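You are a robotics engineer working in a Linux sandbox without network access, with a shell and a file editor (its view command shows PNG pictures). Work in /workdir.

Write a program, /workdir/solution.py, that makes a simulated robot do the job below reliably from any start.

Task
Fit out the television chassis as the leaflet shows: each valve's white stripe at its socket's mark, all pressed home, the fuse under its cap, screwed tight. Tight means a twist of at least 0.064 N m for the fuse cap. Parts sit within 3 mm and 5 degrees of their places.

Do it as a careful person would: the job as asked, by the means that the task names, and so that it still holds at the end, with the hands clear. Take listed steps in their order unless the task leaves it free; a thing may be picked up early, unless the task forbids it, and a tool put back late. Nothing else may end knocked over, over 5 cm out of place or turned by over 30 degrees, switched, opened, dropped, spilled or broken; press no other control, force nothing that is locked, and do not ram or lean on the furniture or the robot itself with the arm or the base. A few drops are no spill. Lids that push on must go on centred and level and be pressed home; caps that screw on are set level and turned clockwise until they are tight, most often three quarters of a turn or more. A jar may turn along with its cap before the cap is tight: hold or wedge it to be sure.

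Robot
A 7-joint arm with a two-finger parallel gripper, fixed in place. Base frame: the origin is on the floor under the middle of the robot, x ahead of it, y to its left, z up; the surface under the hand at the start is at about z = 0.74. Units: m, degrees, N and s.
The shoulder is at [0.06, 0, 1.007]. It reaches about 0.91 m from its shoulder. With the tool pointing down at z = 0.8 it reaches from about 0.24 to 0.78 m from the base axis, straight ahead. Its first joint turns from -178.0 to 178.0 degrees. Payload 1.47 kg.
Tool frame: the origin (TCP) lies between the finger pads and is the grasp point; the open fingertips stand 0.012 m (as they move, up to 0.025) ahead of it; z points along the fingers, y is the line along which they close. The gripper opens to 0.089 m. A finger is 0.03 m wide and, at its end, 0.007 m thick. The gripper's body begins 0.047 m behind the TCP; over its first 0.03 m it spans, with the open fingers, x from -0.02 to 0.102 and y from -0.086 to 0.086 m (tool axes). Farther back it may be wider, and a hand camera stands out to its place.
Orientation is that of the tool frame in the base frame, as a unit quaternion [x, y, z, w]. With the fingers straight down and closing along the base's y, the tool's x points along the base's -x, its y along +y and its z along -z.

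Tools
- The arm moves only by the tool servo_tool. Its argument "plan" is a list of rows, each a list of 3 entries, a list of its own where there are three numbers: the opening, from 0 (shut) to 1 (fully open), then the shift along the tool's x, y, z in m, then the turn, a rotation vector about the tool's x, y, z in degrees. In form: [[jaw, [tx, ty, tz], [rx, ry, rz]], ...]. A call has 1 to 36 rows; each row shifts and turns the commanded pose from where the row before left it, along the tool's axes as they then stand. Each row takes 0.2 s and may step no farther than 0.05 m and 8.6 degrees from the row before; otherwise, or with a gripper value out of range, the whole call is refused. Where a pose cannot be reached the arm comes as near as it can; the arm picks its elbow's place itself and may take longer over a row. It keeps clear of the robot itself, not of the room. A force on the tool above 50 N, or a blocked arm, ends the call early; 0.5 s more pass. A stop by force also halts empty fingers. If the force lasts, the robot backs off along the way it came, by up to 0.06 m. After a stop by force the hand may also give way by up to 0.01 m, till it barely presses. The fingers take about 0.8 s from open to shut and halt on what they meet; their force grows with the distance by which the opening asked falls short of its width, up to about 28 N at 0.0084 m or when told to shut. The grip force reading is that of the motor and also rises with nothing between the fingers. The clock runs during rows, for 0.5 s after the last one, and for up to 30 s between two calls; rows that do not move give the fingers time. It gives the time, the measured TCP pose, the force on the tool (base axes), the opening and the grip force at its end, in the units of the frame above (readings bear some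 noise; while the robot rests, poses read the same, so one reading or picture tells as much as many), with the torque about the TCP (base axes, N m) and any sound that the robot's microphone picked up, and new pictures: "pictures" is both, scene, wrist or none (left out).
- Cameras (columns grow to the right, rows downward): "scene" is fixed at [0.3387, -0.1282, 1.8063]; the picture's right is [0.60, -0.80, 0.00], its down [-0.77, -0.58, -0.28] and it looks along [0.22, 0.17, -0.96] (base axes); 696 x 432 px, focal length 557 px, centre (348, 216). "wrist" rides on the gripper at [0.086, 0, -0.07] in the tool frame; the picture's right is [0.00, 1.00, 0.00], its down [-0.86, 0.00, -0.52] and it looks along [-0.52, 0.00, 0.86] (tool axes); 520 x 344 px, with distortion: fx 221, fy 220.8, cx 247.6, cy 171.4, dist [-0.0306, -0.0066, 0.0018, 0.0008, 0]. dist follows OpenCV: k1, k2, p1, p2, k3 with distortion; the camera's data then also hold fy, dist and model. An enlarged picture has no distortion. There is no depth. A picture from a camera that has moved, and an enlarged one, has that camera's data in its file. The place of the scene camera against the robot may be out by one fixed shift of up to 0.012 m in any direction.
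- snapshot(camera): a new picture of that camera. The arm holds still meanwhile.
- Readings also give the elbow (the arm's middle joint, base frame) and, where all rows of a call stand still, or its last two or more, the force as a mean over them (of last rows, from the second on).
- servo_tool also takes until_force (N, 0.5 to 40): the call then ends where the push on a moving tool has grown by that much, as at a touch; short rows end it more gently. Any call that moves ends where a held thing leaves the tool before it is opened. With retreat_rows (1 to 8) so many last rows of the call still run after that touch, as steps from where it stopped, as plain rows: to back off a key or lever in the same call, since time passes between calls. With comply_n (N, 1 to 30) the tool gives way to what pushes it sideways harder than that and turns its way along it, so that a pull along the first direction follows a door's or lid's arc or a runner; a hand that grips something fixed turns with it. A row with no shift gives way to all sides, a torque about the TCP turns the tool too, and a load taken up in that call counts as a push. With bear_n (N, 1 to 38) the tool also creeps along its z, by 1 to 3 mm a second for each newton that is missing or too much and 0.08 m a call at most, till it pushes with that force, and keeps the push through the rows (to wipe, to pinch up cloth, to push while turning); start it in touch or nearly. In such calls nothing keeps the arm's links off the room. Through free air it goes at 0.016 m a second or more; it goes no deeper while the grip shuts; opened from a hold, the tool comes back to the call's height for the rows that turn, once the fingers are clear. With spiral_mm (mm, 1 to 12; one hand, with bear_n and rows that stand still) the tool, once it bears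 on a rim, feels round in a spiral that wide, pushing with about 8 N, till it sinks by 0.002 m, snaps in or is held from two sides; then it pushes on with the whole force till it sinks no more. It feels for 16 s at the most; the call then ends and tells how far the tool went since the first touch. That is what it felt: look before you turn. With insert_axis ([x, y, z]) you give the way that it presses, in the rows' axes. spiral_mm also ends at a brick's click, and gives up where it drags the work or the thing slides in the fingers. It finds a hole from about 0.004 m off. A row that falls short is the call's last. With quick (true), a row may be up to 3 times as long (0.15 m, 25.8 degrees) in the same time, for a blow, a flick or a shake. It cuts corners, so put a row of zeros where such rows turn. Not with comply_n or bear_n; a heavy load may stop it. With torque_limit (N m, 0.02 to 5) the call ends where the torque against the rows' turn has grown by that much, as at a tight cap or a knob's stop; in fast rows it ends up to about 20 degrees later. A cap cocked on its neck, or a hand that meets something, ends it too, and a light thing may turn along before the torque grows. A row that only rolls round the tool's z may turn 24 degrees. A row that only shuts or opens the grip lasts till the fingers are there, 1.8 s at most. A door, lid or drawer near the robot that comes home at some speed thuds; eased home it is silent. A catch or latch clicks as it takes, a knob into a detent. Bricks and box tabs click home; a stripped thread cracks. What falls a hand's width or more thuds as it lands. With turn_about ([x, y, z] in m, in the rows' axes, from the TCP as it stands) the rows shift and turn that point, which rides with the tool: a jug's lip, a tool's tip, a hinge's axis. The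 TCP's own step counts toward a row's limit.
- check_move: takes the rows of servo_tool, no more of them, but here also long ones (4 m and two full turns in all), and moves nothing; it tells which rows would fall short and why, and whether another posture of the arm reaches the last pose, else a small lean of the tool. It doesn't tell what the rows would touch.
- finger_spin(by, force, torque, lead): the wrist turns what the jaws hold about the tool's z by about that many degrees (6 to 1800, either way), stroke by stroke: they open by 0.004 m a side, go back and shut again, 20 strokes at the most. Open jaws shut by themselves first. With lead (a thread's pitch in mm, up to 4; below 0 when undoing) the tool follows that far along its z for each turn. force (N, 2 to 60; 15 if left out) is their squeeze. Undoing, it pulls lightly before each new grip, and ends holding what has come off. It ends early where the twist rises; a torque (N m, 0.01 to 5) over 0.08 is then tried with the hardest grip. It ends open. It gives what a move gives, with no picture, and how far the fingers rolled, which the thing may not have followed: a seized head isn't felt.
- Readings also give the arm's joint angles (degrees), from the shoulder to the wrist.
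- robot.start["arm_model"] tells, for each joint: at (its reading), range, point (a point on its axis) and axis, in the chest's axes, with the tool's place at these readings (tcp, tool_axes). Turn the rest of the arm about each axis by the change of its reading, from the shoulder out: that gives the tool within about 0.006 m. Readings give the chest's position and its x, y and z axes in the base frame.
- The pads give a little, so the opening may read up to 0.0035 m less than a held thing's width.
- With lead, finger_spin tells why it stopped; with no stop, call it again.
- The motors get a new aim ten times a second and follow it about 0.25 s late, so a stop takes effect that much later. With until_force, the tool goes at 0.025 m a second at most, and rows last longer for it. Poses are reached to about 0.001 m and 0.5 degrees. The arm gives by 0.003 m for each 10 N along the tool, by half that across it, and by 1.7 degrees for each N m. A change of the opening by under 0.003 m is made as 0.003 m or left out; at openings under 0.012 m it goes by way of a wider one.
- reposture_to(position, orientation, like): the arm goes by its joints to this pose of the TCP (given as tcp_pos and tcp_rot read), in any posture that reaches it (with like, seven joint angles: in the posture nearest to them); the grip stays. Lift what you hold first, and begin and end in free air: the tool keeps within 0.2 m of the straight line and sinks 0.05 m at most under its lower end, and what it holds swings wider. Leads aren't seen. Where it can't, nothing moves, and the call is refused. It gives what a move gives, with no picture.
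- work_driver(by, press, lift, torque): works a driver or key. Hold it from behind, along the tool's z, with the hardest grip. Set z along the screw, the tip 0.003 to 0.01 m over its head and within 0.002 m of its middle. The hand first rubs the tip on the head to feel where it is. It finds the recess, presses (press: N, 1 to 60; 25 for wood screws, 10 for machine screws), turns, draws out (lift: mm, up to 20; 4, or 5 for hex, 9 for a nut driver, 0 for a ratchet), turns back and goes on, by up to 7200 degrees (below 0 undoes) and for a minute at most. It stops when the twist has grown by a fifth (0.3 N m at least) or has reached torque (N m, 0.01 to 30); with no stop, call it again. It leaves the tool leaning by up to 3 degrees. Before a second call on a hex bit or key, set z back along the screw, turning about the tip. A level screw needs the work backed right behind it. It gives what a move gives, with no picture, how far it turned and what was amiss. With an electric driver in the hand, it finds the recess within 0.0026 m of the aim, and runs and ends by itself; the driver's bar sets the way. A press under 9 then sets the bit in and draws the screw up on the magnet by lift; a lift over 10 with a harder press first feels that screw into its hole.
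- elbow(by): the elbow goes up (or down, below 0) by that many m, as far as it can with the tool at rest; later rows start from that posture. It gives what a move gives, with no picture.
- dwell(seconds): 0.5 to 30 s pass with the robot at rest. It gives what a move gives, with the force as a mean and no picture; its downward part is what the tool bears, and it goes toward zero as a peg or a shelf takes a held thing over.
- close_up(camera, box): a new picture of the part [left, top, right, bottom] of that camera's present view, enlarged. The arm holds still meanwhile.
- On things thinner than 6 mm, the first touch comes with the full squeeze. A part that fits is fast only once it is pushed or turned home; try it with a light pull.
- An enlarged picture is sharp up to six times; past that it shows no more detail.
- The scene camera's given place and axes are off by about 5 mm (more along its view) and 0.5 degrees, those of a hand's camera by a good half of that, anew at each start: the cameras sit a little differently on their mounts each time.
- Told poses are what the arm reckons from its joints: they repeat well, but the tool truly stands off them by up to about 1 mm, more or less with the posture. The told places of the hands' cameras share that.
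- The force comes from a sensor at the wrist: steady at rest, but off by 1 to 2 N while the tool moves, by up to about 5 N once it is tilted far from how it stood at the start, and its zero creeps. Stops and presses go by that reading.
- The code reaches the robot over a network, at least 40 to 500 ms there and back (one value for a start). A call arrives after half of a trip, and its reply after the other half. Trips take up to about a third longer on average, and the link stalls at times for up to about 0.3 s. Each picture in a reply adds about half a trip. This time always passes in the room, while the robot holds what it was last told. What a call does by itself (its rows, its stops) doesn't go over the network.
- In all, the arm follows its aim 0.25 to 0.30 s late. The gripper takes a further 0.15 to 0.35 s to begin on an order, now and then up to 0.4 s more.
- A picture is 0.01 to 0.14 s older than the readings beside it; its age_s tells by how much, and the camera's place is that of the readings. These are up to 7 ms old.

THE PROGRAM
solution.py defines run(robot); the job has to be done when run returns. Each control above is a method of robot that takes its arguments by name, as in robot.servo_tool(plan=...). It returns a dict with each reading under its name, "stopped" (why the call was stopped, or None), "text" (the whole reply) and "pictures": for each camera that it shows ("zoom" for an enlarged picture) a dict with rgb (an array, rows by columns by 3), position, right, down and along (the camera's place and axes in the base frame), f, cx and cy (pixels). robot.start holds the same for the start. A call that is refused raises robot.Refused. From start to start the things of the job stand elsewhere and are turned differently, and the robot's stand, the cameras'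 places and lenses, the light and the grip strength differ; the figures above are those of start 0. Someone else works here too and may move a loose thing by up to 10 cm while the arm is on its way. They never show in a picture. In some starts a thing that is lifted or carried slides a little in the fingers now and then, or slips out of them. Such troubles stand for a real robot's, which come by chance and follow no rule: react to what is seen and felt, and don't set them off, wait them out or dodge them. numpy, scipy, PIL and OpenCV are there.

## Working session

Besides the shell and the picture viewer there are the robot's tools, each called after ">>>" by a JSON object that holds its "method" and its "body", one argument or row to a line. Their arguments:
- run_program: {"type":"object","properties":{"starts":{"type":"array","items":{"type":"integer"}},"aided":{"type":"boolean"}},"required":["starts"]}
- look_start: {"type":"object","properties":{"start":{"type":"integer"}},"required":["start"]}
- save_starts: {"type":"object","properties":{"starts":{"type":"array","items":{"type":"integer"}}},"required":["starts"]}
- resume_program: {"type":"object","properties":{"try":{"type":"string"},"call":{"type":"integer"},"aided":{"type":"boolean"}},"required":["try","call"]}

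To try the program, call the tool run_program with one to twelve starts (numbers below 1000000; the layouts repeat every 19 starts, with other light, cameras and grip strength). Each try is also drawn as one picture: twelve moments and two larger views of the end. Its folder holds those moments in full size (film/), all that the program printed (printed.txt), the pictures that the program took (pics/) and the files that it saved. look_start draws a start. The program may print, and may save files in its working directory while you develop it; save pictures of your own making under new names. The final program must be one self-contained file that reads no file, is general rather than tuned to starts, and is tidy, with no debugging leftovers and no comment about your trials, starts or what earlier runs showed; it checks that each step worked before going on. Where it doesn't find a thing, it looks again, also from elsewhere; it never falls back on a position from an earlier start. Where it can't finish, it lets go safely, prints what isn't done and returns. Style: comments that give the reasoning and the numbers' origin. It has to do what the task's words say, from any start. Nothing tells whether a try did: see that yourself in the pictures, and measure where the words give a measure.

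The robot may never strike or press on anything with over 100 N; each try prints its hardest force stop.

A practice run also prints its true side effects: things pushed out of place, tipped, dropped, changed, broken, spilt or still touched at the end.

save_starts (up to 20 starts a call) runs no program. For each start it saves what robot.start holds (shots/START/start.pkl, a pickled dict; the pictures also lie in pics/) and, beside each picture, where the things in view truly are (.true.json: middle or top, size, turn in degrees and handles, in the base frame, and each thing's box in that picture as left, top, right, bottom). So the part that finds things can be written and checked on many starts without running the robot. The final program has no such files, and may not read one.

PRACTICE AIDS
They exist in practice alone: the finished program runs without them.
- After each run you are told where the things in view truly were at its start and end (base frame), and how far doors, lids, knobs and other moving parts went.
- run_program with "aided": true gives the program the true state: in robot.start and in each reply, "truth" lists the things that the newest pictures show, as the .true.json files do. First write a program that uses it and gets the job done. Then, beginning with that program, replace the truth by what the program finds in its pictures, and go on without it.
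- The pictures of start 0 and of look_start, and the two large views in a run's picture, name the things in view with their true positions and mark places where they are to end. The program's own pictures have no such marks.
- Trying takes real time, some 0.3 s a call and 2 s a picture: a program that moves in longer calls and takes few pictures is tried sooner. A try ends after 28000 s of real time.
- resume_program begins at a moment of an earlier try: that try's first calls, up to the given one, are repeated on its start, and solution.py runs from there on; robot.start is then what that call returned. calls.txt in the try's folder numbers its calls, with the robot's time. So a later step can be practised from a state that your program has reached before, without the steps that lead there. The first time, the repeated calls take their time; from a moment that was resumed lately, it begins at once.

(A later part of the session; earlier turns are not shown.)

```bash
cd /workdir && cat src/60_plan.py src/70_arm.py
```

```text
# ---------------------------------------------------------------------------------------------
# Planning: how to hold a part, where to put it, and from where to look
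# ---------------------------------------------------------------------------------------------

PLAY = 8 * MM  # the least by which the fingers open wider than a part
LEVEL_COSTS = np.array([0.9, 0.35, 0.1, 0, np.inf])  # tight to airy; level -1 is the last
RISES = (0, 0), (-5, 0), (-10, 0), (-12, 8), (-18, 0), (-24, 14), (-30, 0), (-42, 20)  # joints 2, 4


@functools.cache
def grips(kind):
    """Tool poses in a part's frame whose pads close on its axis, with their costs and the angle
    between tool and axis. A grip costs by how little of the part lies well inside the pads."""
    step, pitch_step = (2.5 * MM, 7.5) if kind.size < 0.025 else (5 * MM, 15)
    tip = fingertip(kind.width)
    pitch, x, z = grid(np.arange(-180, 180, pitch_step), np.arange(-0.02, 0.021, step),
                       np.arange(kind.span[0] - 0.02, kind.span[1] + 0.02, step)).T
    poses = pose(turn(Y, pitch + 180), np.c_[x, 0 * x, z]) @ shift(-tip * Z)
    lines = (-4 * MM, 0, 4 * MM) if kind is SELECTOR else (0,)  # where the pads touch it
    line = grid(lines, [0], np.arange(*kind.span, MM))
    across, _, along = np.moveaxis(apply(inverse(poses), line), -1, 0)
    depth = np.minimum(16 * MM - np.abs(across), np.minimum(tip - along, along - tip + 0.032))
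    holds = np.clip((depth / MM - 1.5) / 5, 0, 1) / len(lines)
    held = holds.sum(1) + 1e-9
    lever = np.abs(holds @ line[:, 2] / held - kind.middle[2])
    off_centre = np.abs(dot(holds, across)) / held
    across, _, along = np.moveaxis(apply(inverse(poses), kind.shape.solids.skin(0.01)), -1, 0)
    fits = (along > np.where(np.abs(across) < 0.02, tip - 0.048, -0.042)).all(1)  # links, palm
    keep = fits & (held > 3)
    costs = 6 / np.minimum(held, 24) + 12 * lever + 20 * off_centre
    return poses[keep], costs[keep], np.abs(pitch[keep])


def spins(kind, R=np.eye(3)):
    """Turns about a part's axis that leave its shape alike; the first makes its y level."""
    if kind is SELECTOR:
        return pose(turn(Z, np.array([0.0, 180])), np.zeros(3))
    first = azimuth(R[2]) if abs(R[2, 2]) < 0.999 else 0
    return pose(turn(Z, first + np.arange(0, 360, 15)), np.zeros(3))


def slant_cost(poses):
    """The tool should point down and close level; it may not point up or roll beyond 35 degrees."""
    tilt, roll = angle(poses[..., :3, 2], -Z), np.abs(angle(poses[..., :3, 1], Z) - 90)
    return np.where((tilt < 93) & (roll < 35), (tilt / 85) ** 2 + (roll / 28) ** 2, np.inf)


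def way_in(poses):
    """The steepest direction in the plane of the pads: open fingers pass a part along it."""
    return unit(Z - poses[..., 2, 1, None] * poses[..., :3, 1])


class Aim:
    """Poses that a part might be put in, each with its price, on the body ground. seat is the
    number of its seat if that is its home; pitches limit the angle between tool and axis."""

    def __init__(self, ground, targets, prices, pitches=(0, 180), seat=None):
        self.ground, self.pitches, self.seat = ground, pitches, seat
        self.targets = np.reshape(targets, (-1, 4, 4))
        self.prices = prices + np.zeros(len(self.targets))


class Move:
    """A part taken with a grip (the tool's pose in its frame) to one of an aim's targets."""

    def __init__(self, part, aim):
        self.part, self.aim, self.cost = part, aim, np.inf
        self.keyed = aim.seat is not None and part.kind in VALVES  # else it may arrive spun
        self.grip = self.target = self.pick_joints = self.place_joints = None


def cheapest(moves):
    return min(moves, key=lambda move: move.cost)


class Planner:
    def __init__(self, bench, kinematics):
        self.bench, self.kinematics = bench, kinematics

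    def room(self, *without):
        """The room round all bodies but these. It ends behind the leaflet and 0.34 m beside
        the mat, where the walls are. Until the bench is known, it is taken as full."""
        bench, shoulder = self.bench, self.kinematics.shoulder
        stand = Shape().rod(120, -300, 70).solids.placed(shift(shoulder))
        outlines = [*stand.outlines()]
        if bench.leaflet and bench.mat and bench.parts:
            outlines += [*bench.solids(bench.table, bench.leaflet, *without).outlines()]
            corners = apply(bench.leaflet.T, LEAFLET_CORNERS)
            outlines += [*np.linspace(corners[[0, 1, 4, 5]], corners[[2, 3, 2, 3]], 60)]
            floor, back, middle = bench.table.T[2, 3], corners[:, 0].max() + 0.02, bench.mat.middle
        elif bench.chassis:
            middle = bench.chassis.middle
            floor, back = middle[2] + 0.1, middle[0] + 0.27
        else:
            floor, back, middle = 0.92, 0.85, np.zeros(3)
        return Room(outlines, floor, grid((-0.1, back), middle[1] + np.array([-0.7, 0.7]), [0]))

    def posture_costs(self, poses, room, like=None):
        """Postures and their costs for poses from which the arm can also rise by 5 cm."""
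        joints, costs = self.kinematics.postures(poses, room, like)
        good = np.isfinite(costs)
        raised, extra = self.kinematics.postures(shift(0.05 * Z) @ poses[good], room, joints[good])
        swing_ = np.abs(raised - joints[good]).max(1)
        costs[good] += np.where(np.isfinite(extra) & (swing_ < 40), (swing_ / 40) ** 2, np.inf)
        return joints, costs

    def margin_costs(self, poses, room, hand):
        """What the nearness of things costs at these poses and on the way in."""
        levels = room.level(hand, poses)
        for back in (0.015, 0.04):
            rolled = (levels >= 0) & (np.abs(poses[:, 2, 1]) > 0.05)
            before = shift(back * way_in(poses[rolled])) @ poses[rolled]
            levels[rolled] = np.minimum(levels[rolled], room.level(hand, before))
        return LEVEL_COSTS[levels]

    def rate(self, poses, costs, room, hand, limit, first_only=False, like=None):
        """Add to the costs of tool poses those of posture and margins; inf where the sum is
        not under the limit. With first_only, just the cheapest is sure to be worked out."""
        shape = costs.shape
        poses, costs = poses.reshape(-1, 4, 4), costs.ravel()
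        left = np.flatnonzero((costs < limit) & self.kinematics.plausible(poses))
        left = left[room.clear(hand, poses[left], Room.TIGHT, strides=(61, 11))]
        joints, totals = np.zeros((len(poses), 7)), np.full(len(poses), np.inf)
        joints[left], extra = self.posture_costs(poses[left], room, like)
        costs = costs[left] + extra
        for some in np.array_split(np.argsort(costs), len(costs) // 150 + 1):
            some = some[costs[some] < (min(limit, totals.min()) if first_only else limit)]
            if not len(some):
                break
            totals[left[some]] = costs[some] + self.margin_costs(poses[left[some]], room, hand)
        return joints.reshape(shape + (7,)), totals.reshape(shape)

    def best_move(self, part, aim, room, limit=np.inf):
        """The cheapest move under the limit for this aim; its cost is inf if there is none."""
        move, kind = Move(part, aim), part.kind
        if not len(aim.targets):
            return move
        table, costs, pitch = grips(kind)
        allowed = (aim.pitches[0] <= pitch) & (pitch <= aim.pitches[1])
        table, costs = table[allowed], costs[allowed] + aim.prices.min()
        turned = spins(kind, part.T[:3, :3])[:, None] @ table
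        slants = slant_cost(part.T @ turned)
        arriving = turned if move.keyed else spins(kind)[:, None] @ table
        bounds = costs + slants.min(0) + slant_cost(aim.targets[0] @ arriving).min(0)
        order = np.argsort(bounds)[:np.isfinite(bounds).sum()]
        hand = hand_for(kind.width, PLAY)
        for some in np.array_split(order, len(order) // 60 + 1):
            limit = min(limit, move.cost)
            if not len(some) or bounds[some[0]] >= limit:
                break
            pick_joints, picks = self.rate(part.T @ turned[:, some], costs[some] + slants[:, some],
                                           room, hand, limit)
            good = np.isfinite(picks.min(0))
            if not good.any():
                continue
            some, pick_joints, picks = some[good], pick_joints[:, good], picks[:, good]
            places = aim.targets[:, None, None] @ arriving[:, some]
            so_far = (picks if move.keyed else picks.min(0)) + slant_cost(places)
            so_far += (aim.prices - aim.prices.min())[:, None, None]
            place_joints, totals = self.rate(places, so_far, room, hand, limit, first_only=True)
            if totals.min() < limit:
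                k, s, j = np.unravel_index(totals.argmin(), totals.shape)
                spin = s if move.keyed else picks[:, j].argmin()
                move.cost, move.grip = totals.min(), turned[spin, some[j]]
                move.target = places[k, s, j] @ inverse(move.grip)
                move.pick_joints, move.place_joints = pick_joints[spin, j], place_joints[k, s, j]
        return move

    def open_spots(self, part, count):
        """The best few free places on the bare table or mat, and their prices: they should be
        well away from other things and at an easy reach of about 0.42 m."""
        bench = self.bench
        places = bench.bare[norm(bench.bare - part.middle) > 0.04]
        gaps = bench.solids(bench.table, bench.mat, part).distances(places + 0.015 * Z).min(0)
        prices = (12 * np.maximum(0.11 - gaps, 0) + 4 * np.abs(self.reach(places) - 0.42)
                  + 0.5 * norm(places - part.middle))
        best = np.argsort(prices)[:count]
        best = best[gaps[best] > part.kind.size + 0.01]
        return places[best], prices[best]

    def raised_spots(self, part, ground, spots):
        """Those of a fixture's spots (in its frame, mm) that are free and within the reach of a
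        tool that points straight down, and their prices."""
        places = apply(ground.T, np.array(spots) * MM)
        gaps = solids_of(self.bench.parts).distances(places + 0.015 * Z).min(0)
        good = (gaps > part.kind.width / 2 + 0.006) & (self.reach(places) < 0.7)
        return places[good], self.reach(places[good]) + 8 * np.maximum(0.06 - gaps[good], 0)

    def reach(self, places):
        return norm((places - self.kinematics.shoulder)[..., :2])

    def flat_spots(self, part):
        """For each body that a part may be set down on: the body, its spots and their prices.
        On a ledge, a small part can be held with the tool lower down than on the table."""
        bench = self.bench
        ledges = (bench.rack, RACK_LEDGES), (bench.chassis, CHASSIS_LEDGES)
        return [(bench.table, *self.open_spots(part, 8))] + [
            (ground, *self.raised_spots(part, ground, spots))
            for ground, spots in ledges if part.kind.size < 0.025]

    def home_aims(self, part, seat):
        """Home, best in a grip from straight above; only small parts may be held far aslant."""
        home, steepest = self.bench.seat_pose(part.kind, seat), 16 if part.kind.size > 0.025 else 93
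        aims = [Aim(self.bench.chassis, home, 0, (0, 1), seat),
                Aim(self.bench.chassis, home, 1, (2, steepest), seat)]
        return aims[:1] if part.kind is FUSE_CAP else aims  # it is screwed on in the same grip

    def standing_aims(self, part):
        """Upright, from where a grip from above can take it home. Valves stand in the rack."""
        spots = self.flat_spots(part) if part.kind in (CAN, TOP_CAP, FUSE_CAP, KNOB) else []
        if part.kind in VALVES:
            spots = [(self.bench.rack, *self.raised_spots(part, self.bench.rack, RACK_HOLES))]
        price = 4 if part.axis[2] > 0.999 else 1  # what stands already gains little
        return [Aim(ground, shift(places), prices + price, (0, 93))
                for ground, places, prices in spots if len(places)]

    def lying_aims(self, part):
        turns = turn(Z, np.arange(0, 360, 30.0))[:, None] @ turn(Y, 90)
        lift = lowest(part.kind, turns[0, 0]) * Z
        return [Aim(ground, pose(turns, places[:4] + lift) @ shift(-part.kind.middle),
                    np.tile(prices[:4], len(turns)))
                for ground, places, prices in self.flat_spots(part) if len(places)]

    def detour(self, part, rest, goal, room, limit):
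        """The first of two moves, which lays the part down so that the second can reach the goal;
        it bears the cost of both. The second is planned backward. Mostly one of the two is the
        hard one, so each in turn chooses where the part is to lie."""
        there = part_at(part.kind, goal.targets[goal.prices.argmin()])
        price, moves = goal.prices.min() + 0.5, []
        onward = self.best_move(there, Aim(None, rest.targets, rest.prices + price, goal.pitches),
                                room, limit - 1)
        if onward.cost < np.inf:
            moves += [self.best_move(part, Aim(rest.ground, onward.target, onward.cost), room, limit)]
        first = self.best_move(part, rest, room, limit - 2)
        if first.cost < np.inf:
            first.cost = self.best_move(there, Aim(None, first.target, first.cost + price,
                                                   goal.pitches), room, limit).cost
        return cheapest(moves + [first])

    def next_move(self, part, seat=None, without=()):
        """The best next move for a part on its way to that seat, or, with no seat, to a place
        where it is handy. A valve goes home only from standing, with its stripe measured."""
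        room, kind = self.room(part, *without), part.kind
        standing = self.standing_aims(part)
        ready = seat is not None and (kind not in VALVES or part.keyed)
        best = Move(part, Aim(None, [], 0))
        for aim in (self.home_aims(part, seat) if ready else []) + standing:
            best = cheapest([best, self.best_move(part, aim, room, best.cost)])
        if best.cost > 4.5:
            upright_first = kind.size > 0.025 or kind is FUSE_CAP
            goals = standing[:1] if upright_first else self.home_aims(part, seat or 0)[1:]
            for rest, goal in itertools.product(self.lying_aims(part), goals):
                best = cheapest([best, self.detour(part, rest, goal, room, best.cost)])
        return best

    def viewpoint(self, place, wish, radius, distances, camera, joints, part=None, facing=None):
        """A tool pose and posture from which the camera sees a place, or None.

        wish is the direction toward the camera, facing the heading of the tool's x if that
        matters. What lies within radius of the place should show above the fingers: between
        -7 and 40 degrees off the tool's axis. Directions cost by how much of the part is hidden.
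        """
        tilts, turns = grid(np.arange(0, 71, 10), np.arange(0, 360, 15)).T
        directions = np.r_[[wish], turn(Z, turns) @ turn(Y, tilts) @ Z]
        directions = np.unique(directions[angle(directions, wish) < 36].round(6), axis=0)
        costs = (angle(directions, wish) / 16) ** 2
        if part:
            skin, others = part.solids.skin(0.01), self.bench.solids(part)
            for k, direction in enumerate(directions):
                front = skin[(skin - part.middle) @ direction > -0.2 * part.kind.size]
                costs[k] += 6 * others.hide(front, place + distances[0] * direction).mean()
        half = min(np.degrees(np.arctan(radius / distances[0])), 23.5)
        k, distance, ray, roll = grid(np.arange(len(directions)), distances,
                                      np.linspace(half - 7, 40 - half, 3), np.arange(0, 360, 15)).T
        k = k.astype(int)
        R = swing(Z, directions)[k] @ turn(Z, roll) @ turn(X, 180) @ turn(Y, ray)
        poses = pose(R, place + distance[:, None] * directions[k]) @ shift(-camera[:3, 3])
        costs = costs[k] + 10 * (distance - distances[0]) + (angle(R[:, :, 2], -Z) / 70) ** 2
        if facing is not None:
            costs += (wrap(roll - facing) / 40) ** 2
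        room, hand, best, least = self.room(), hand_for(FULL_OPENING), None, np.inf
        order = np.argsort(costs)
        for some in np.array_split(order, len(order) // 700 + 1):
            if costs[some[0]] > least - 0.3:
                break
            some = some[self.kinematics.plausible(poses[some])]
            postures, extra = self.kinematics.postures(poses[some], room, joints)
            totals = costs[some] + extra
            good = np.flatnonzero(totals < least)
            good = good[room.clear(hand, poses[some[good]], Room.AIRY)]
            if len(good):
                k = good[totals[good].argmin()]
                best, least = (poses[some[k]], postures[k]), totals[k]
        return best

    def way_out(self, tool, joints, room, hand):
        """The nearest pose on the way up from this one that is well clear, or else the
        clearest that the arm reaches, and its posture."""
        poses = shift(np.arange(0, 0.2, 0.005)[:, None] * way_in(tool)) @ tool
        postures, costs = self.kinematics.postures(poses, room, joints)
        steps = np.abs(np.diff(postures, axis=0, prepend=postures[:1])).max(1)
        reached = np.logical_and.accumulate(np.isfinite(costs) & (steps < 10)).sum()
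        if not reached:
            return tool, joints
        levels = room.level(hand, poses[:reached])
        k = min(levels.argmax() + 1, reached - 1) if levels.max() >= 0 else reached - 1
        return poses[k], postures[k]

    def route(self, start, end, room, hand):
        """Postures to go through, straight in the joints, from start to end; None if there is
        no way. Where the straight way is blocked, the arm rises at one end or both."""
        def leg(a, b, level):
            poses, core = self.kinematics.forward(np.linspace(a, b, int(np.abs(b - a).max()) + 3))
            if level >= 0 and not (room.clear(hand, poses, level).all()
                                   and room.above(core, Room.ARM).min() > -0.02):
                return None
            # reposture_to takes another way if the tool would stray 0.2 m or sink 0.05 m.
            tips = poses[:, :3, 3]
            if (norm(tips - np.linspace(tips[0], tips[-1], len(tips))).max() > 0.12
                    or tips[:, 2].min() < tips[[0, -1], 2].min() - 0.03):
                return leg(a, (a + b) / 2, -1) + leg((a + b) / 2, b, -1)
            return [b] if np.abs(b - a).max() > 0 else []

        def raised(joints):
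            tool, core = self.kinematics.forward(joints[None])
            level = room.level(hand, tool)[0] if room.above(core, Room.ARM).min() > -0.02 else -1
            for second, fourth in RISES:
                high = joints + [0, second, 0, fourth, 0, 0, 0]
                if (high > self.kinematics.low - 5).all() and leg(joints, high, level) is not None:
                    yield -second, high

        pairs = sorted(itertools.product(raised(start), raised(end)),
                       key=lambda pair: pair[0][0] + pair[1][0])
        for level in (Room.AIRY, Room.ROOMY):
            for (_, a), (_, b) in pairs:
                middle = leg(a, b, level)
                if middle is not None:
                    return leg(start, a, -1) + middle + leg(b, end, -1) or [end]
        return None


# ---------------------------------------------------------------------------------------------
# The arm: moving, pressing and taking pictures
# ---------------------------------------------------------------------------------------------

# How far the arm yields (m/N) outward, sideways and upward. Most of it is in the joints, so a
# push straight down would also shove the chassis, which slides at about 6 N.
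GIVE = np.array([[0.6, 0, 0.32], [0, 0.8, 0], [0.32, 0, 0.65]]) * MM


class Arm:
    """The robot's calls in terms of poses. tool is the measured pose; aim is the commanded one,
    from which rows count; load is the part in the hand and its pose in the tool's frame."""

    def __init__(self, robot, optics):
        self.robot, self.optics = robot, optics
        self.read(robot.start)
        self.aim, self.opening, self.load, self.snapped = self.tool, FULL_OPENING, None, False
        self.kinematics = Kinematics(robot.start, self.tool)
        wrist = robot.start["pictures"]["wrist"]
        axes = np.transpose([wrist["right"], wrist["down"], wrist["along"]])
        self.camera = inverse(self.tool) @ pose(axes, wrist["position"])
        self.f, self.centre = wrist["f"], np.array([wrist["cx"], wrist["cy"]])
        self.size = np.array(np.shape(wrist["rgb"])[1::-1])

    @property
    def hand(self):
        if self.load:
            return hand_for(self.load[0].kind.width).holding(self.load[0].shape, self.load[1])
        return hand_for(self.opening)

    def read(self, reply):
        self.tool = pose(Rotation.from_quat(reply["tcp_rot"]).as_matrix(), reply["tcp_pos"])
        self.joints, self.width = np.array(reply["joint angles"]), reply["grip_width"]
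        self.force = np.array(reply.get("mean force", reply["wrist_force"]))

    def holds(self, kind):
        """The pads give by up to 3.5 mm; any other width means that something else is held."""
        return -4 * MM < self.width - kind.width < 2 * MM

    def check(self, reply, may_touch=False):
        """Take in a reply; True if the call ran to its end."""
        self.read(reply)
        self.snapped |= "snap" in (reply.get("heard") or "")
        if reply["stopped"]:
            self.aim = self.tool
        if self.load and self.width < self.load[0].kind.width - 4 * MM:
            raise Trouble(f"the {self.load[0].kind.name} has left the fingers")
        if reply["stopped"] and not (may_touch and "force" in reply["stopped"]):
            raise Trouble(reply["stopped"])
        return not reply["stopped"]

    def slide(self, target, stride=0.015, **touch):
        """Go straight to a pose, and rest for two rows so that the force is read as a mean.
        Returns False if a touch ended it early."""
        change, jaw = inverse(self.aim) @ target, float(self.opening / FULL_OPENING)
        spin = rotation_vector(change[:3, :3])
        count = int(max(norm(change[:3, 3]) / stride, np.degrees(norm(spin)) / 6)) + 1
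        rows = [[jaw, (rotation(-k * spin / count) @ change[:3, 3] / count).tolist(),
                 np.degrees(spin / count).tolist()] for k in range(count)]
        rows += [[jaw, [0, 0, 0], [0, 0, 0]]] * 2
        self.aim = target
        return all(self.check(self.robot.servo_tool(plan=rows[first:first + 36], **touch), touch)
                   for first in range(0, len(rows), 36))

    def approach(self, target):
        """Go close to things, slowly; returns False if something is touched on the way."""
        if not self.slide(target, until_force=5):
            return False
        if norm(self.tool[:3, 3] - target[:3, 3]) > 4 * MM:
            self.aim = self.tool
            raise Trouble("the arm falls short")
        return True

    def grip(self, opening):
        self.opening = opening
        row = [float(opening / FULL_OPENING), [0, 0, 0], [0, 0, 0]]
        self.read(self.robot.servo_tool(plan=[row]))

    def rest(self, seconds=0.6):
        self.check(self.robot.dwell(seconds=seconds))

    def hop(self, joints, target=None):
        """Go straight in the joints to a posture; target is its exact pose, if that matters."""
        target = self.kinematics.forward(joints[None])[0][0] if target is None else target
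        try:
            reply = self.robot.reposture_to(
                position=target[:3, 3].tolist(), like=joints.tolist(),
                orientation=Rotation.from_matrix(target[:3, :3]).as_quat().tolist())
        except self.robot.Refused:  # then the same way in rows
            count = int(np.abs(joints - self.joints).max() / 10) + 2
            for waypoint in self.kinematics.forward(np.linspace(self.joints, joints, count))[0][1:]:
                self.slide(waypoint, 0.04)
            self.slide(target)
        else:
            self.aim = target
            self.check(reply)

    def press(self, goal, push, rim=np.inf):
        """Lower the tool toward goal till it bears push, then take the load off again.
        Returns the height above goal that it came down to.

        Each step adds 3 N and lets most of the sideways force go, so the part centres itself on
        chamfers. Higher up than rim it pushes with 9 N at most: a valve passes its mouth at 7 N.
        """
        def step(move):
            upright = rotation(0.7 * rotation_vector(goal[:3, :3] @ self.tool[:3, :3].T))
            self.slide(pose(upright @ self.aim[:3, :3], self.aim[:3, 3] + move))
            return self.force - zero

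        outward = turn(Z, azimuth(goal[:3, 3] - self.kinematics.shoulder))
        give, zero, load = outward @ GIVE @ outward.T, self.force, np.zeros(3)
        self.snapped = False
        for _ in range(45):
            height = self.tool[2, 3] - goal[2, 3]
            if load[2] > (push if height < rim else min(push, 9)) or height < -5 * MM:
                break
            if load[2] > 1:
                load = step(give @ (load * [0.8, 0.8, 0] - min(3, push) * Z))
            else:
                load = step(give @ (load * [0.7, 0.7, 0]) - 1.4 * MM * Z)
        for _ in range(4):
            if load[2] > 2.5:
                self.aim = pose(goal[:3, :3], self.aim[:3, 3])
                load = step(give @ (0.8 * load))
        return height

    def picture(self, place, radius):
        """An enlarged picture of what lies within a radius of a place."""
        local = apply(inverse(self.tool @ self.camera), place)[0]
        centre = self.centre + self.f * local[:2] / max(local[2], 0.02)
        half = max(self.f * radius / max(local[2], 0.02), self.size[1] / 12) * np.array([1.5, 1])
        low = np.clip(centre - half, 0, self.size - 24)
        box = np.r_[low, np.clip(centre + half, low + 24, self.size)].astype(int)
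        picture = self.robot.close_up(camera="wrist", box=box.tolist())["pictures"]["zoom"]
        return View(picture, self.optics, hand_for(round(self.width, 3)).fingers.placed(self.tool))
```

```bash
cd /workdir && cat src/75_scout.py src/80_job.py
```

```text
# ---------------------------------------------------------------------------------------------
# Getting about the bench and looking at things
# ---------------------------------------------------------------------------------------------

def toward(heading_, tilt):
    """The direction that leans from the vertical by tilt toward that heading."""
    return turn(Z, heading_) @ turn(Y, tilt) @ Z


class Scout:
    def __init__(self, arm, bench, planner):
        self.arm, self.bench, self.planner = arm, bench, planner

    def withdraw(self, room=None):
        """Rise straight up till the hand, and what it holds, are well clear."""
        arm = self.arm
        clear, _ = self.planner.way_out(arm.aim, arm.joints, room or self.planner.room(), arm.hand)
        if norm(clear[:3, 3] - arm.aim[:3, 3]) > 6 * MM:
            arm.slide(clear)

    def travel(self, target, joints):
        room = self.planner.room()
        self.withdraw(room)
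        route = self.planner.route(self.arm.joints, joints, room, self.arm.hand)
        if route is None:
            raise Trouble("no free way for the arm")
        for posture in route[:-1]:
            self.arm.hop(posture)
        self.arm.hop(joints, target)
        self.arm.rest()  # the arm lags, and a picture is older than the pose told with it

    def hover(self, tool, joints):
        """Go to where the way in to a tool pose begins."""
        self.travel(*self.planner.way_out(tool, joints, self.planner.room(), self.arm.hand))

    def look(self, place, wishes, radius, distances=(0.2, 0.24, 0.29), part=None, facing=None):
        """Views of a place from about these directions, as far as the arm can get there."""
        arm, views = self.arm, []
        self.withdraw()
        for wish in wishes:
            found = self.planner.viewpoint(place, wish, radius, distances, arm.camera, arm.joints,
                                           part, facing)
            if found:
                self.travel(*found)
                if arm.opening < FULL_OPENING:  # open fingers hide least
                    arm.grip(FULL_OPENING)
                views.append(arm.picture(place, radius))
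        return views

    def find_chassis(self):
        """Find the chassis from high up, and return views of it from all round."""
        bench = self.bench
        for x, y in ((0.55, 0), (0.55, 0.3), (0.55, -0.3), (0.4, 0), (0.4, 0.4), (0.4, -0.4)):
            bench.chassis = None
            for view in self.look(np.array([x, y, 0.78]), [Z], 0.3, (0.44, 0.48), facing=0):
                T = bench.spot_chassis(view, (0.766, 0.786, 0.806))  # the table is at about 0.74
                bench.chassis = T if T is None else Body(CHASSIS, T)
            if not bench.chassis:
                continue
            views = []
            for facing, tilt in ((0, -16), (0, 24), (90, 10), (150, -6), (0, -30), (-90, 10), (-150, -6)):
                views += self.look(bench.chassis.middle + [0.02, -0.02, 0.01],
                                   [toward(facing, -tilt)], 0.085, (0.25, 0.29), facing=facing)
            if bench.calibrate(views) > 0.45:
                return views
        raise Trouble("the chassis is not in sight")

    def sweep(self, wish):
        """Overlapping views of the whole bench."""
        middle, views = self.bench.chassis.middle * [1, 1, 0] + self.bench.table.middle * Z, []
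        for row, x in enumerate((-0.16, 0.02, 0.18)):
            for y in np.linspace(-0.5, 0.46, 7)[::1 - row % 2 * 2]:
                place = middle + [x, y, 0]
                views += self.look(place, [wish], 0.16, (0.36, 0.4), facing=azimuth(place) / 2)
        return views

    def survey(self):
        """Build the model of the bench."""
        bench = self.bench
        close, views = self.find_chassis(), []
        for wish in (Z, toward(90, 20), toward(-90, 20)):
            views += self.sweep(wish)
            if not bench.mat:  # more views of the chassis tell the camera's mount better
                spots = apply(bench.chassis.T, grid((-0.06, 0.06), (-0.12, 0, 0.06), [0]))
                bench.calibrate(close + [view for view in views if view.shows(spots).sum() > 1])
            if bench.find_fixtures(views):
                bench.find_bare_ground(views)
                return self.collect(views)
        raise Trouble("mat, rack, block or leaflet are not in sight")

    def collect(self, views, centre=None, radius=None):
        """Add the missing parts that these views show, each after a close look."""
        bench = self.bench
        known = list(bench.parts)
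        leads = bench.find_parts(views, centre, radius)
        gone = [part for part in sorted(set(bench.parts) - set(known), key=lambda part: part.middle[1])
                if not self.inspect(part) and part.rating > 0.5]
        for part in gone if centre is None else ():  # clearly seen before, so it has been moved
            if bench.missing(part.kind):
                self.search_round(part.middle)
        holes = [part_at(FUSE, shift(hole)) for hole in apply(bench.block.T, FUSE_HOLES * MM)]
        holes.sort(key=lambda fuse: -bench.refine(part_at(FUSE, fuse.T), views).rating)
        for lead in holes + leads[:10]:
            rivals = next(kinds for kinds in SIZE_CLASSES if lead.kind in kinds)
            if any(map(bench.missing, rivals)) and not any(overlap(lead, part) for part in bench.parts):
                self.inspect(lead)

    def inspect(self, part):
        """Look closely at the place of a part. Returns the part as found there, or None.
        The ends of a part tell which way round it is, so a lying one is seen from both."""
        for _ in range(2):
            if abs(part.axis[2]) > 0.9:
                first, tilts = azimuth(-part.middle), ((0, 42), (120, 36), (240, 36))
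            else:
                first, tilts = azimuth(part.axis), ((0, 42), (90, 0), (180, 42))
            views = self.look(part.middle, [toward(first + turn_, tilt) for turn_, tilt in tilts],
                              part.kind.size + 0.022, part=part)
            before, part = part, self.bench.recognise(part, views)
            if part is None:
                return None
            part.views = views
            if norm(part.middle - before.middle) < 0.015 and abs(part.axis @ before.axis) > 0.8:
                break
        return part

    def search_round(self, place):
        """Look for missing parts within 16 cm of a place; others move things by up to 10 cm."""
        place, views = place * [1, 1, 0] + self.bench.table.middle * Z, []
        for step in [0 * X, *0.08 * heading(np.arange(45, 360, 90))]:
            views += self.look(place + step, [Z], 0.13, (0.3, 0.34, 0.38))
        self.collect(views, place, 0.16)

    def search(self, kind, place):
        """Look for a missing part round the place where it last was, then everywhere."""
        if place is not None:
            self.search_round(place)
        for wish in (Z, toward(90, 25), toward(-90, 25)):
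            if self.bench.missing(kind):
                self.collect(self.sweep(wish))

    def read_stripe(self, valve_):
        """How far a standing valve's stripe lies off its -x, or None if it cannot be seen.
        Seen within 25 degrees of head-on, it is measured to a degree."""
        others, views = self.bench.solids(valve_), list(valve_.views)
        spare = list(azimuth(-valve_.middle) + np.array([180, 60, -60, 150, -150, 90, -90]))
        while True:
            stripe = find_stripe(valve_, views, others)
            if not spare or stripe and stripe[1] < 25:
                return stripe and stripe[0]
            side = spare.pop(0)
            if stripe:
                side, spare = azimuth(-valve_.T[:3, 0]) + stripe[0], []
            views += self.look(valve_.T[:3, 3] + 0.015 * Z, [toward(side, 45)], 0.04, part=valve_)


# ---------------------------------------------------------------------------------------------
# The job
# ---------------------------------------------------------------------------------------------

ORDER = TALL, FAT, TOP_CAP, SHORT, CAN, SELECTOR, FUSE, FUSE_CAP, KNOB  # as on the leaflet
# Where to try if a part lands on its seat's rim; chamfers catch it from 1.1 mm off or more.
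RIM_SEARCH = [0 * X, *1.3 * MM * heading(np.arange(0, 360, 60)),
              *2.6 * MM * heading(np.arange(0, 360, 40))]


class Job:
    def __init__(self, robot):
        self.bench = Bench()
        self.arm = Arm(robot, self.bench.optics)
        self.planner = Planner(self.bench, self.arm.kinematics)
        self.scout = Scout(self.arm, self.bench, self.planner)
        self.taken_from = None  # tool pose and posture in which the part in the hand was gripped
        self.last_place = {}  # for each kind, where one was last handled or missed

    def loose(self, kind):
        return [part for part in self.bench.parts if part.kind is kind and part.seat is None]

    def undone(self):
        done = [(part.kind, part.seat) for part in self.bench.parts]
        return [(kind, seat) for kind in ORDER for seat in range(kind.count)
                if (kind, seat) not in done]

    def opening_for(self, part, tool):
        """As wide as the room round a grip allows."""
        room, width = self.planner.room(part), part.kind.width
        for play in (18 * MM, 12 * MM):
            if room.clear(hand_for(width, play), tool[None], Room.SNUG)[0]:
                return width + play
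        return width + PLAY

    def pick(self, move):
        """Take a part. A last picture from just above shows whether it is still there."""
        arm, bench, part = self.arm, self.bench, move.part
        tool = part.T @ move.grip
        self.scout.withdraw()
        arm.grip(self.opening_for(part, tool))
        self.scout.hover(tool, move.pick_joints)
        views, others = [arm.picture(part.middle, part.kind.size + 0.012)], bench.solids(part)
        seen = fit(part_at(part.kind, part.T), views, others, FINE, UPRIGHT[:2])
        edges = edge_support(seen, views, others)
        if len(edges) > 20:
            if edges.mean() < 0.35 or norm(seen.middle - part.middle) > 2.5 * MM:
                raise Trouble(f"the {part.kind.name} is not where it was")
            part.T = seen.T
        if not arm.approach(part.T @ move.grip):
            raise Trouble(f"the fingers met something on the way to the {part.kind.name}")
        tool = arm.tool
        arm.grip(0)
        if not arm.holds(part.kind):
            arm.grip(self.opening_for(part, tool))
            raise Trouble(f"the fingers did not close on the {part.kind.name}")
        bench.parts.remove(part)
        arm.load, self.taken_from = (part, inverse(move.grip)), (tool, move.pick_joints)
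        part.views = [arm.picture(part.middle, part.kind.size + 0.012)]
        arm.slide(shift(0.015 * way_in(tool)) @ arm.aim, 0.005)

    def has_slid(self):
        """Look at the part in the hand, and note its new pose if it has slid between the pads."""
        arm, nothing = self.arm, solids_of([])
        part, T = arm.load
        expected = part_at(part.kind, arm.tool @ T)
        views = [arm.picture(expected.middle, part.kind.size + 0.012)]
        x, y, z = arm.tool[:3, :3].T
        pulls = [-way_in(arm.tool), -arm.tool[:3, :3] @ (way_in(self.taken_from[0]) @ self.taken_from[0][:3, :3])]
        free = np.c_[pulls[:1] if angle(*pulls) < 10 else [x, z]]
        free = np.c_[free, 0 * free]
        fits = [fit(part_at(part.kind, shift(slide * pull) @ expected.T), views, nothing, FINE, free)
                for pull in pulls[:len(free)] for slide in (0, 3 * MM, 6 * MM, 9 * MM)]
        seen = max(fits, key=lambda one: edge_support(one, views, nothing).mean())
        gain = edge_support(seen, views, nothing).mean() - edge_support(expected, views, nothing).mean()
        if gain < 0.08 or norm(seen.middle - expected.middle) < 2 * MM:
            return False
        arm.load = part, inverse(arm.tool) @ seen.T
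        return True

    def locate_chassis(self, views):
        """Follow the chassis if it has been shifted."""
        bench = self.bench
        others = bench.solids(bench.chassis)
        if self.arm.load:
            others = Solids.join([others, self.arm.load[0].shape.solids.placed(
                self.arm.tool @ self.arm.load[1])])
        seen = max((fit(Body(CHASSIS, bench.chassis.T), views, others, spreads, FLAT)
                    for spreads in (FINE, COARSE + FINE)),
                   key=lambda body: edge_support(body, views, others).mean())
        edges = edge_support(seen, views, others)
        if len(edges) > 60 and edges.mean() > 0.35:
            bench.move_chassis(seen.T)

    def bring(self, move):
        """Carry the part in the hand to just above its target; returns the tool's pose there."""
        arm, bench, part, seat = self.arm, self.bench, move.part, move.aim.seat
        self.scout.hover(move.target @ move.grip, move.place_joints)
        self.has_slid()
        target, rise = move.target, shift(3 * MM * Z)
        if seat is not None:
            on_chassis = inverse(bench.chassis.T) @ target
            self.locate_chassis([arm.picture(target[:3, 3], 0.08)])
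            target, rise = bench.chassis.T @ on_chassis, shift(part.kind.mouth * Z) @ rise
        for _ in range(3):
            goal = target @ inverse(arm.load[1])
            free = arm.approach(rise @ goal)
            if not free:
                arm.slide(shift(3 * MM * Z) @ arm.aim)
            if not self.has_slid():
                if free or arm.tool[2, 3] - (rise @ goal)[2, 3] < 8 * MM:
                    return goal
                break
        raise Trouble(f"the {part.kind.name} does not come down freely")

    def insert(self, kind, goal):
        """Press the part in the hand home, feeling round for the seat if it lands on the rim."""
        goal, rim = shift(THREAD * (kind is FUSE_CAP) * Z) @ goal, kind.mouth - 2.5 * MM
        for offset in RIM_SEARCH:
            self.arm.slide(shift(offset + (kind.mouth + 1.5 * MM) * Z) @ goal)
            if self.arm.press(shift(offset) @ goal, kind.push, rim) < rim:
                return
            self.arm.slide(shift(2 * MM * Z) @ self.arm.aim)
        raise Trouble(f"the {kind.name} does not find its seat")

    def release(self, T):
        """Let go of the part in the hand, which is then taken to be at the pose T."""
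        part, self.arm.load = self.arm.load[0], None
        part.T = T
        self.arm.grip(self.opening_for(part, self.arm.tool))
        self.bench.parts.append(part)
        self.last_place[part.kind] = part.middle

    def tighten(self):
        """Screw the fuse cap in the hand down. It is tight at 0.064 N m; half as much again
        allows for the wrist's noise. The thread's pitch is 2 mm."""
        arm = self.arm
        for _ in range(8):
            reply = arm.robot.finger_spin(by=360, force=25, torque=0.1, lead=2)
            arm.read(reply)
            arm.aim = arm.tool
            if "twist" in (reply["stopped"] or ""):
                return True
        return False

    def push_down(self, part):
        """Press a part that stands too high in its seat home with the shut fingertips."""
        arm, kind = self.arm, part.kind
        tips = part.T @ pose(turn(Z, np.arange(0, 360, 15)) @ turn(X, 180),
                             (kind.top + fingertip(0)) * Z)
        joints, costs = self.planner.rate(tips, np.zeros(len(tips)), self.planner.room(part),
                                          hand_for(0), np.inf)
        if costs.min() < np.inf:
            arm.grip(0)
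            self.scout.hover(tips[costs.argmin()], joints[costs.argmin()])
            if arm.approach(shift(3 * MM * Z) @ tips[costs.argmin()]):
                arm.press(shift(-kind.mouth * Z) @ tips[costs.argmin()], kind.push + 3)

    def seat_error(self, part, seat):
        """Look at a part in its seat. Returns how far it is off sideways and upward and by what
        angle, or None if it is not there."""
        bench, kind = self.bench, part.kind
        front = azimuth(-bench.chassis.T[:3, 0])
        views = self.scout.look(part.middle, [toward(front, 48), toward(front + 65, 48),
                                              toward(front - 65, 48)], kind.size + 0.03, part=part)
        self.locate_chassis(views)
        others, home = bench.solids(part), bench.seat_pose(kind, seat)
        free = None if kind.size > 0.025 else UPRIGHT  # small parts show no tilt of a few degrees
        seen = max((fit(part_at(kind, shift(rise * kind.mouth * Z) @ home), views, others, COARSE[4:], free)
                    for rise in (0, 0.4, 0.8)), key=lambda one: edge_support(one, views, others).mean())
        if edge_support(seen, views, others).mean() < 0.3:
            return None
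        part.T, off = seen.T, seen.middle - part_at(kind, home).middle
        turned = [angle(seen.axis, Z)]
        if kind in VALVES:
            stripe = find_stripe(part, views, others)
            turned.append(abs(wrap(stripe[0] + azimuth(part.T[:3, 0]) - azimuth(home[:3, 0])))
                          if stripe else 180)
        return norm(off[:2]), off[2], max(turned)

    def confirm(self, part, seat):
        """Count a part as seated if it is well within the 3 mm and 5 degrees asked."""
        for pushes in range(3):
            error = self.seat_error(part, seat)
            if error is None or error[0] > 2.5 * MM or error[2] > 4:
                break
            if error[1] < (3.5 if self.arm.snapped else 2) * MM:
                part.seat, part.T = seat, self.bench.seat_pose(part.kind, seat)
                return
            if pushes < 2 and part.kind is not FUSE_CAP:
                self.push_down(part)
        raise Trouble(f"the {part.kind.name} is not right in its seat")

    def carry_out(self, move):
        part, seat = move.part, move.aim.seat
        self.pick(move)
        goal = self.bring(move)
        T = goal @ self.arm.load[1]
        if seat is None:
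            self.arm.press(goal, 1.5)
            return self.release(T)
        self.insert(part.kind, goal)
        tight = part.kind is not FUSE_CAP or self.tighten()
        self.release(T)
        if not tight:
            raise Trouble("the fuse cap does not tighten")
        self.confirm(part, seat)

    def recover(self):
        """After a trouble: put back what is still in the hand, and get clear."""
        arm = self.arm
        arm.read(arm.robot.dwell(seconds=1))
        arm.aim = arm.tool
        if arm.load and not arm.holds(arm.load[0].kind):
            self.last_place[arm.load[0].kind], arm.load = arm.tool[:3, 3], None
        if arm.load:
            tool, joints = self.taken_from
            try:
                self.scout.hover(tool, joints)
                arm.slide(shift(0.012 * Z) @ tool, until_force=5)
                arm.press(tool, 1.5)
            except Trouble:
                pass  # it has touched down early, or has gone; either way it is let go here
            self.release(arm.tool @ arm.load[1])

    def examine(self, part):
        """The part as a fresh look shows it, a standing valve with its stripe at its -x."""
        self.last_place[part.kind] = part.middle
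        found = self.scout.inspect(part)
        if found is None:
            self.scout.search_round(part.middle)
            raise Trouble(f"the {part.kind.name} has gone")
        if found.kind in VALVES and found.axis[2] > 0.999:
            stripe = self.scout.read_stripe(found)
            found.keyed = stripe is not None
            found.T = found.T @ pose(turn(Z, stripe or 0), 0 * Z)
        return found

    def next_move(self, kind, seat):
        """The next move toward filling a seat: of a part of that kind if any can be gripped,
        standing and near ones first, else of a neighbour that is in the way."""
        planner = self.planner
        parts = sorted(self.loose(kind), key=lambda part: planner.reach(part.middle) - part.axis[2])
        for k, part in enumerate(parts):
            parts[k] = part = self.examine(part)
            move = planner.next_move(part, seat)
            if move.cost < np.inf:
                return move
        for part in parts:
            near = sorted((other for other in self.bench.parts if other.seat is None),
                          key=lambda other: norm(other.middle - part.middle))
            for other in near[1:4]:
                if (planner.next_move(part, seat, [other]).cost < np.inf
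                        and planner.next_move(other).cost < np.inf):
                    move = planner.next_move(self.examine(other))
                    if move.cost < np.inf:
                        return move
        raise Trouble(f"no way to grip a {kind.name}")

    def fill(self, kind, seat):
        """Fill one seat; False if that does not succeed."""
        for _ in range(12):
            try:
                if not self.loose(kind):
                    self.scout.search(kind, self.last_place.get(kind))
                if not self.loose(kind):
                    return False
                self.carry_out(self.next_move(kind, seat))
                if (kind, seat) not in self.undone():
                    return True
            except Trouble:
                self.recover()
        return False

    def run(self):
        try:
            self.scout.survey()
            while self.undone() and self.fill(*self.undone()[0]):
                pass
            self.scout.look(self.bench.chassis.middle, [toward(180, 30)], 0.16, (0.4, 0.45))
        except Trouble as trouble:
            print(trouble)
            self.recover()
        for kind in dict.fromkeys(kind for kind, _ in self.undone()):
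            print(f"not done: {kind.name}")


def run(robot):
    Job(robot).run()
```

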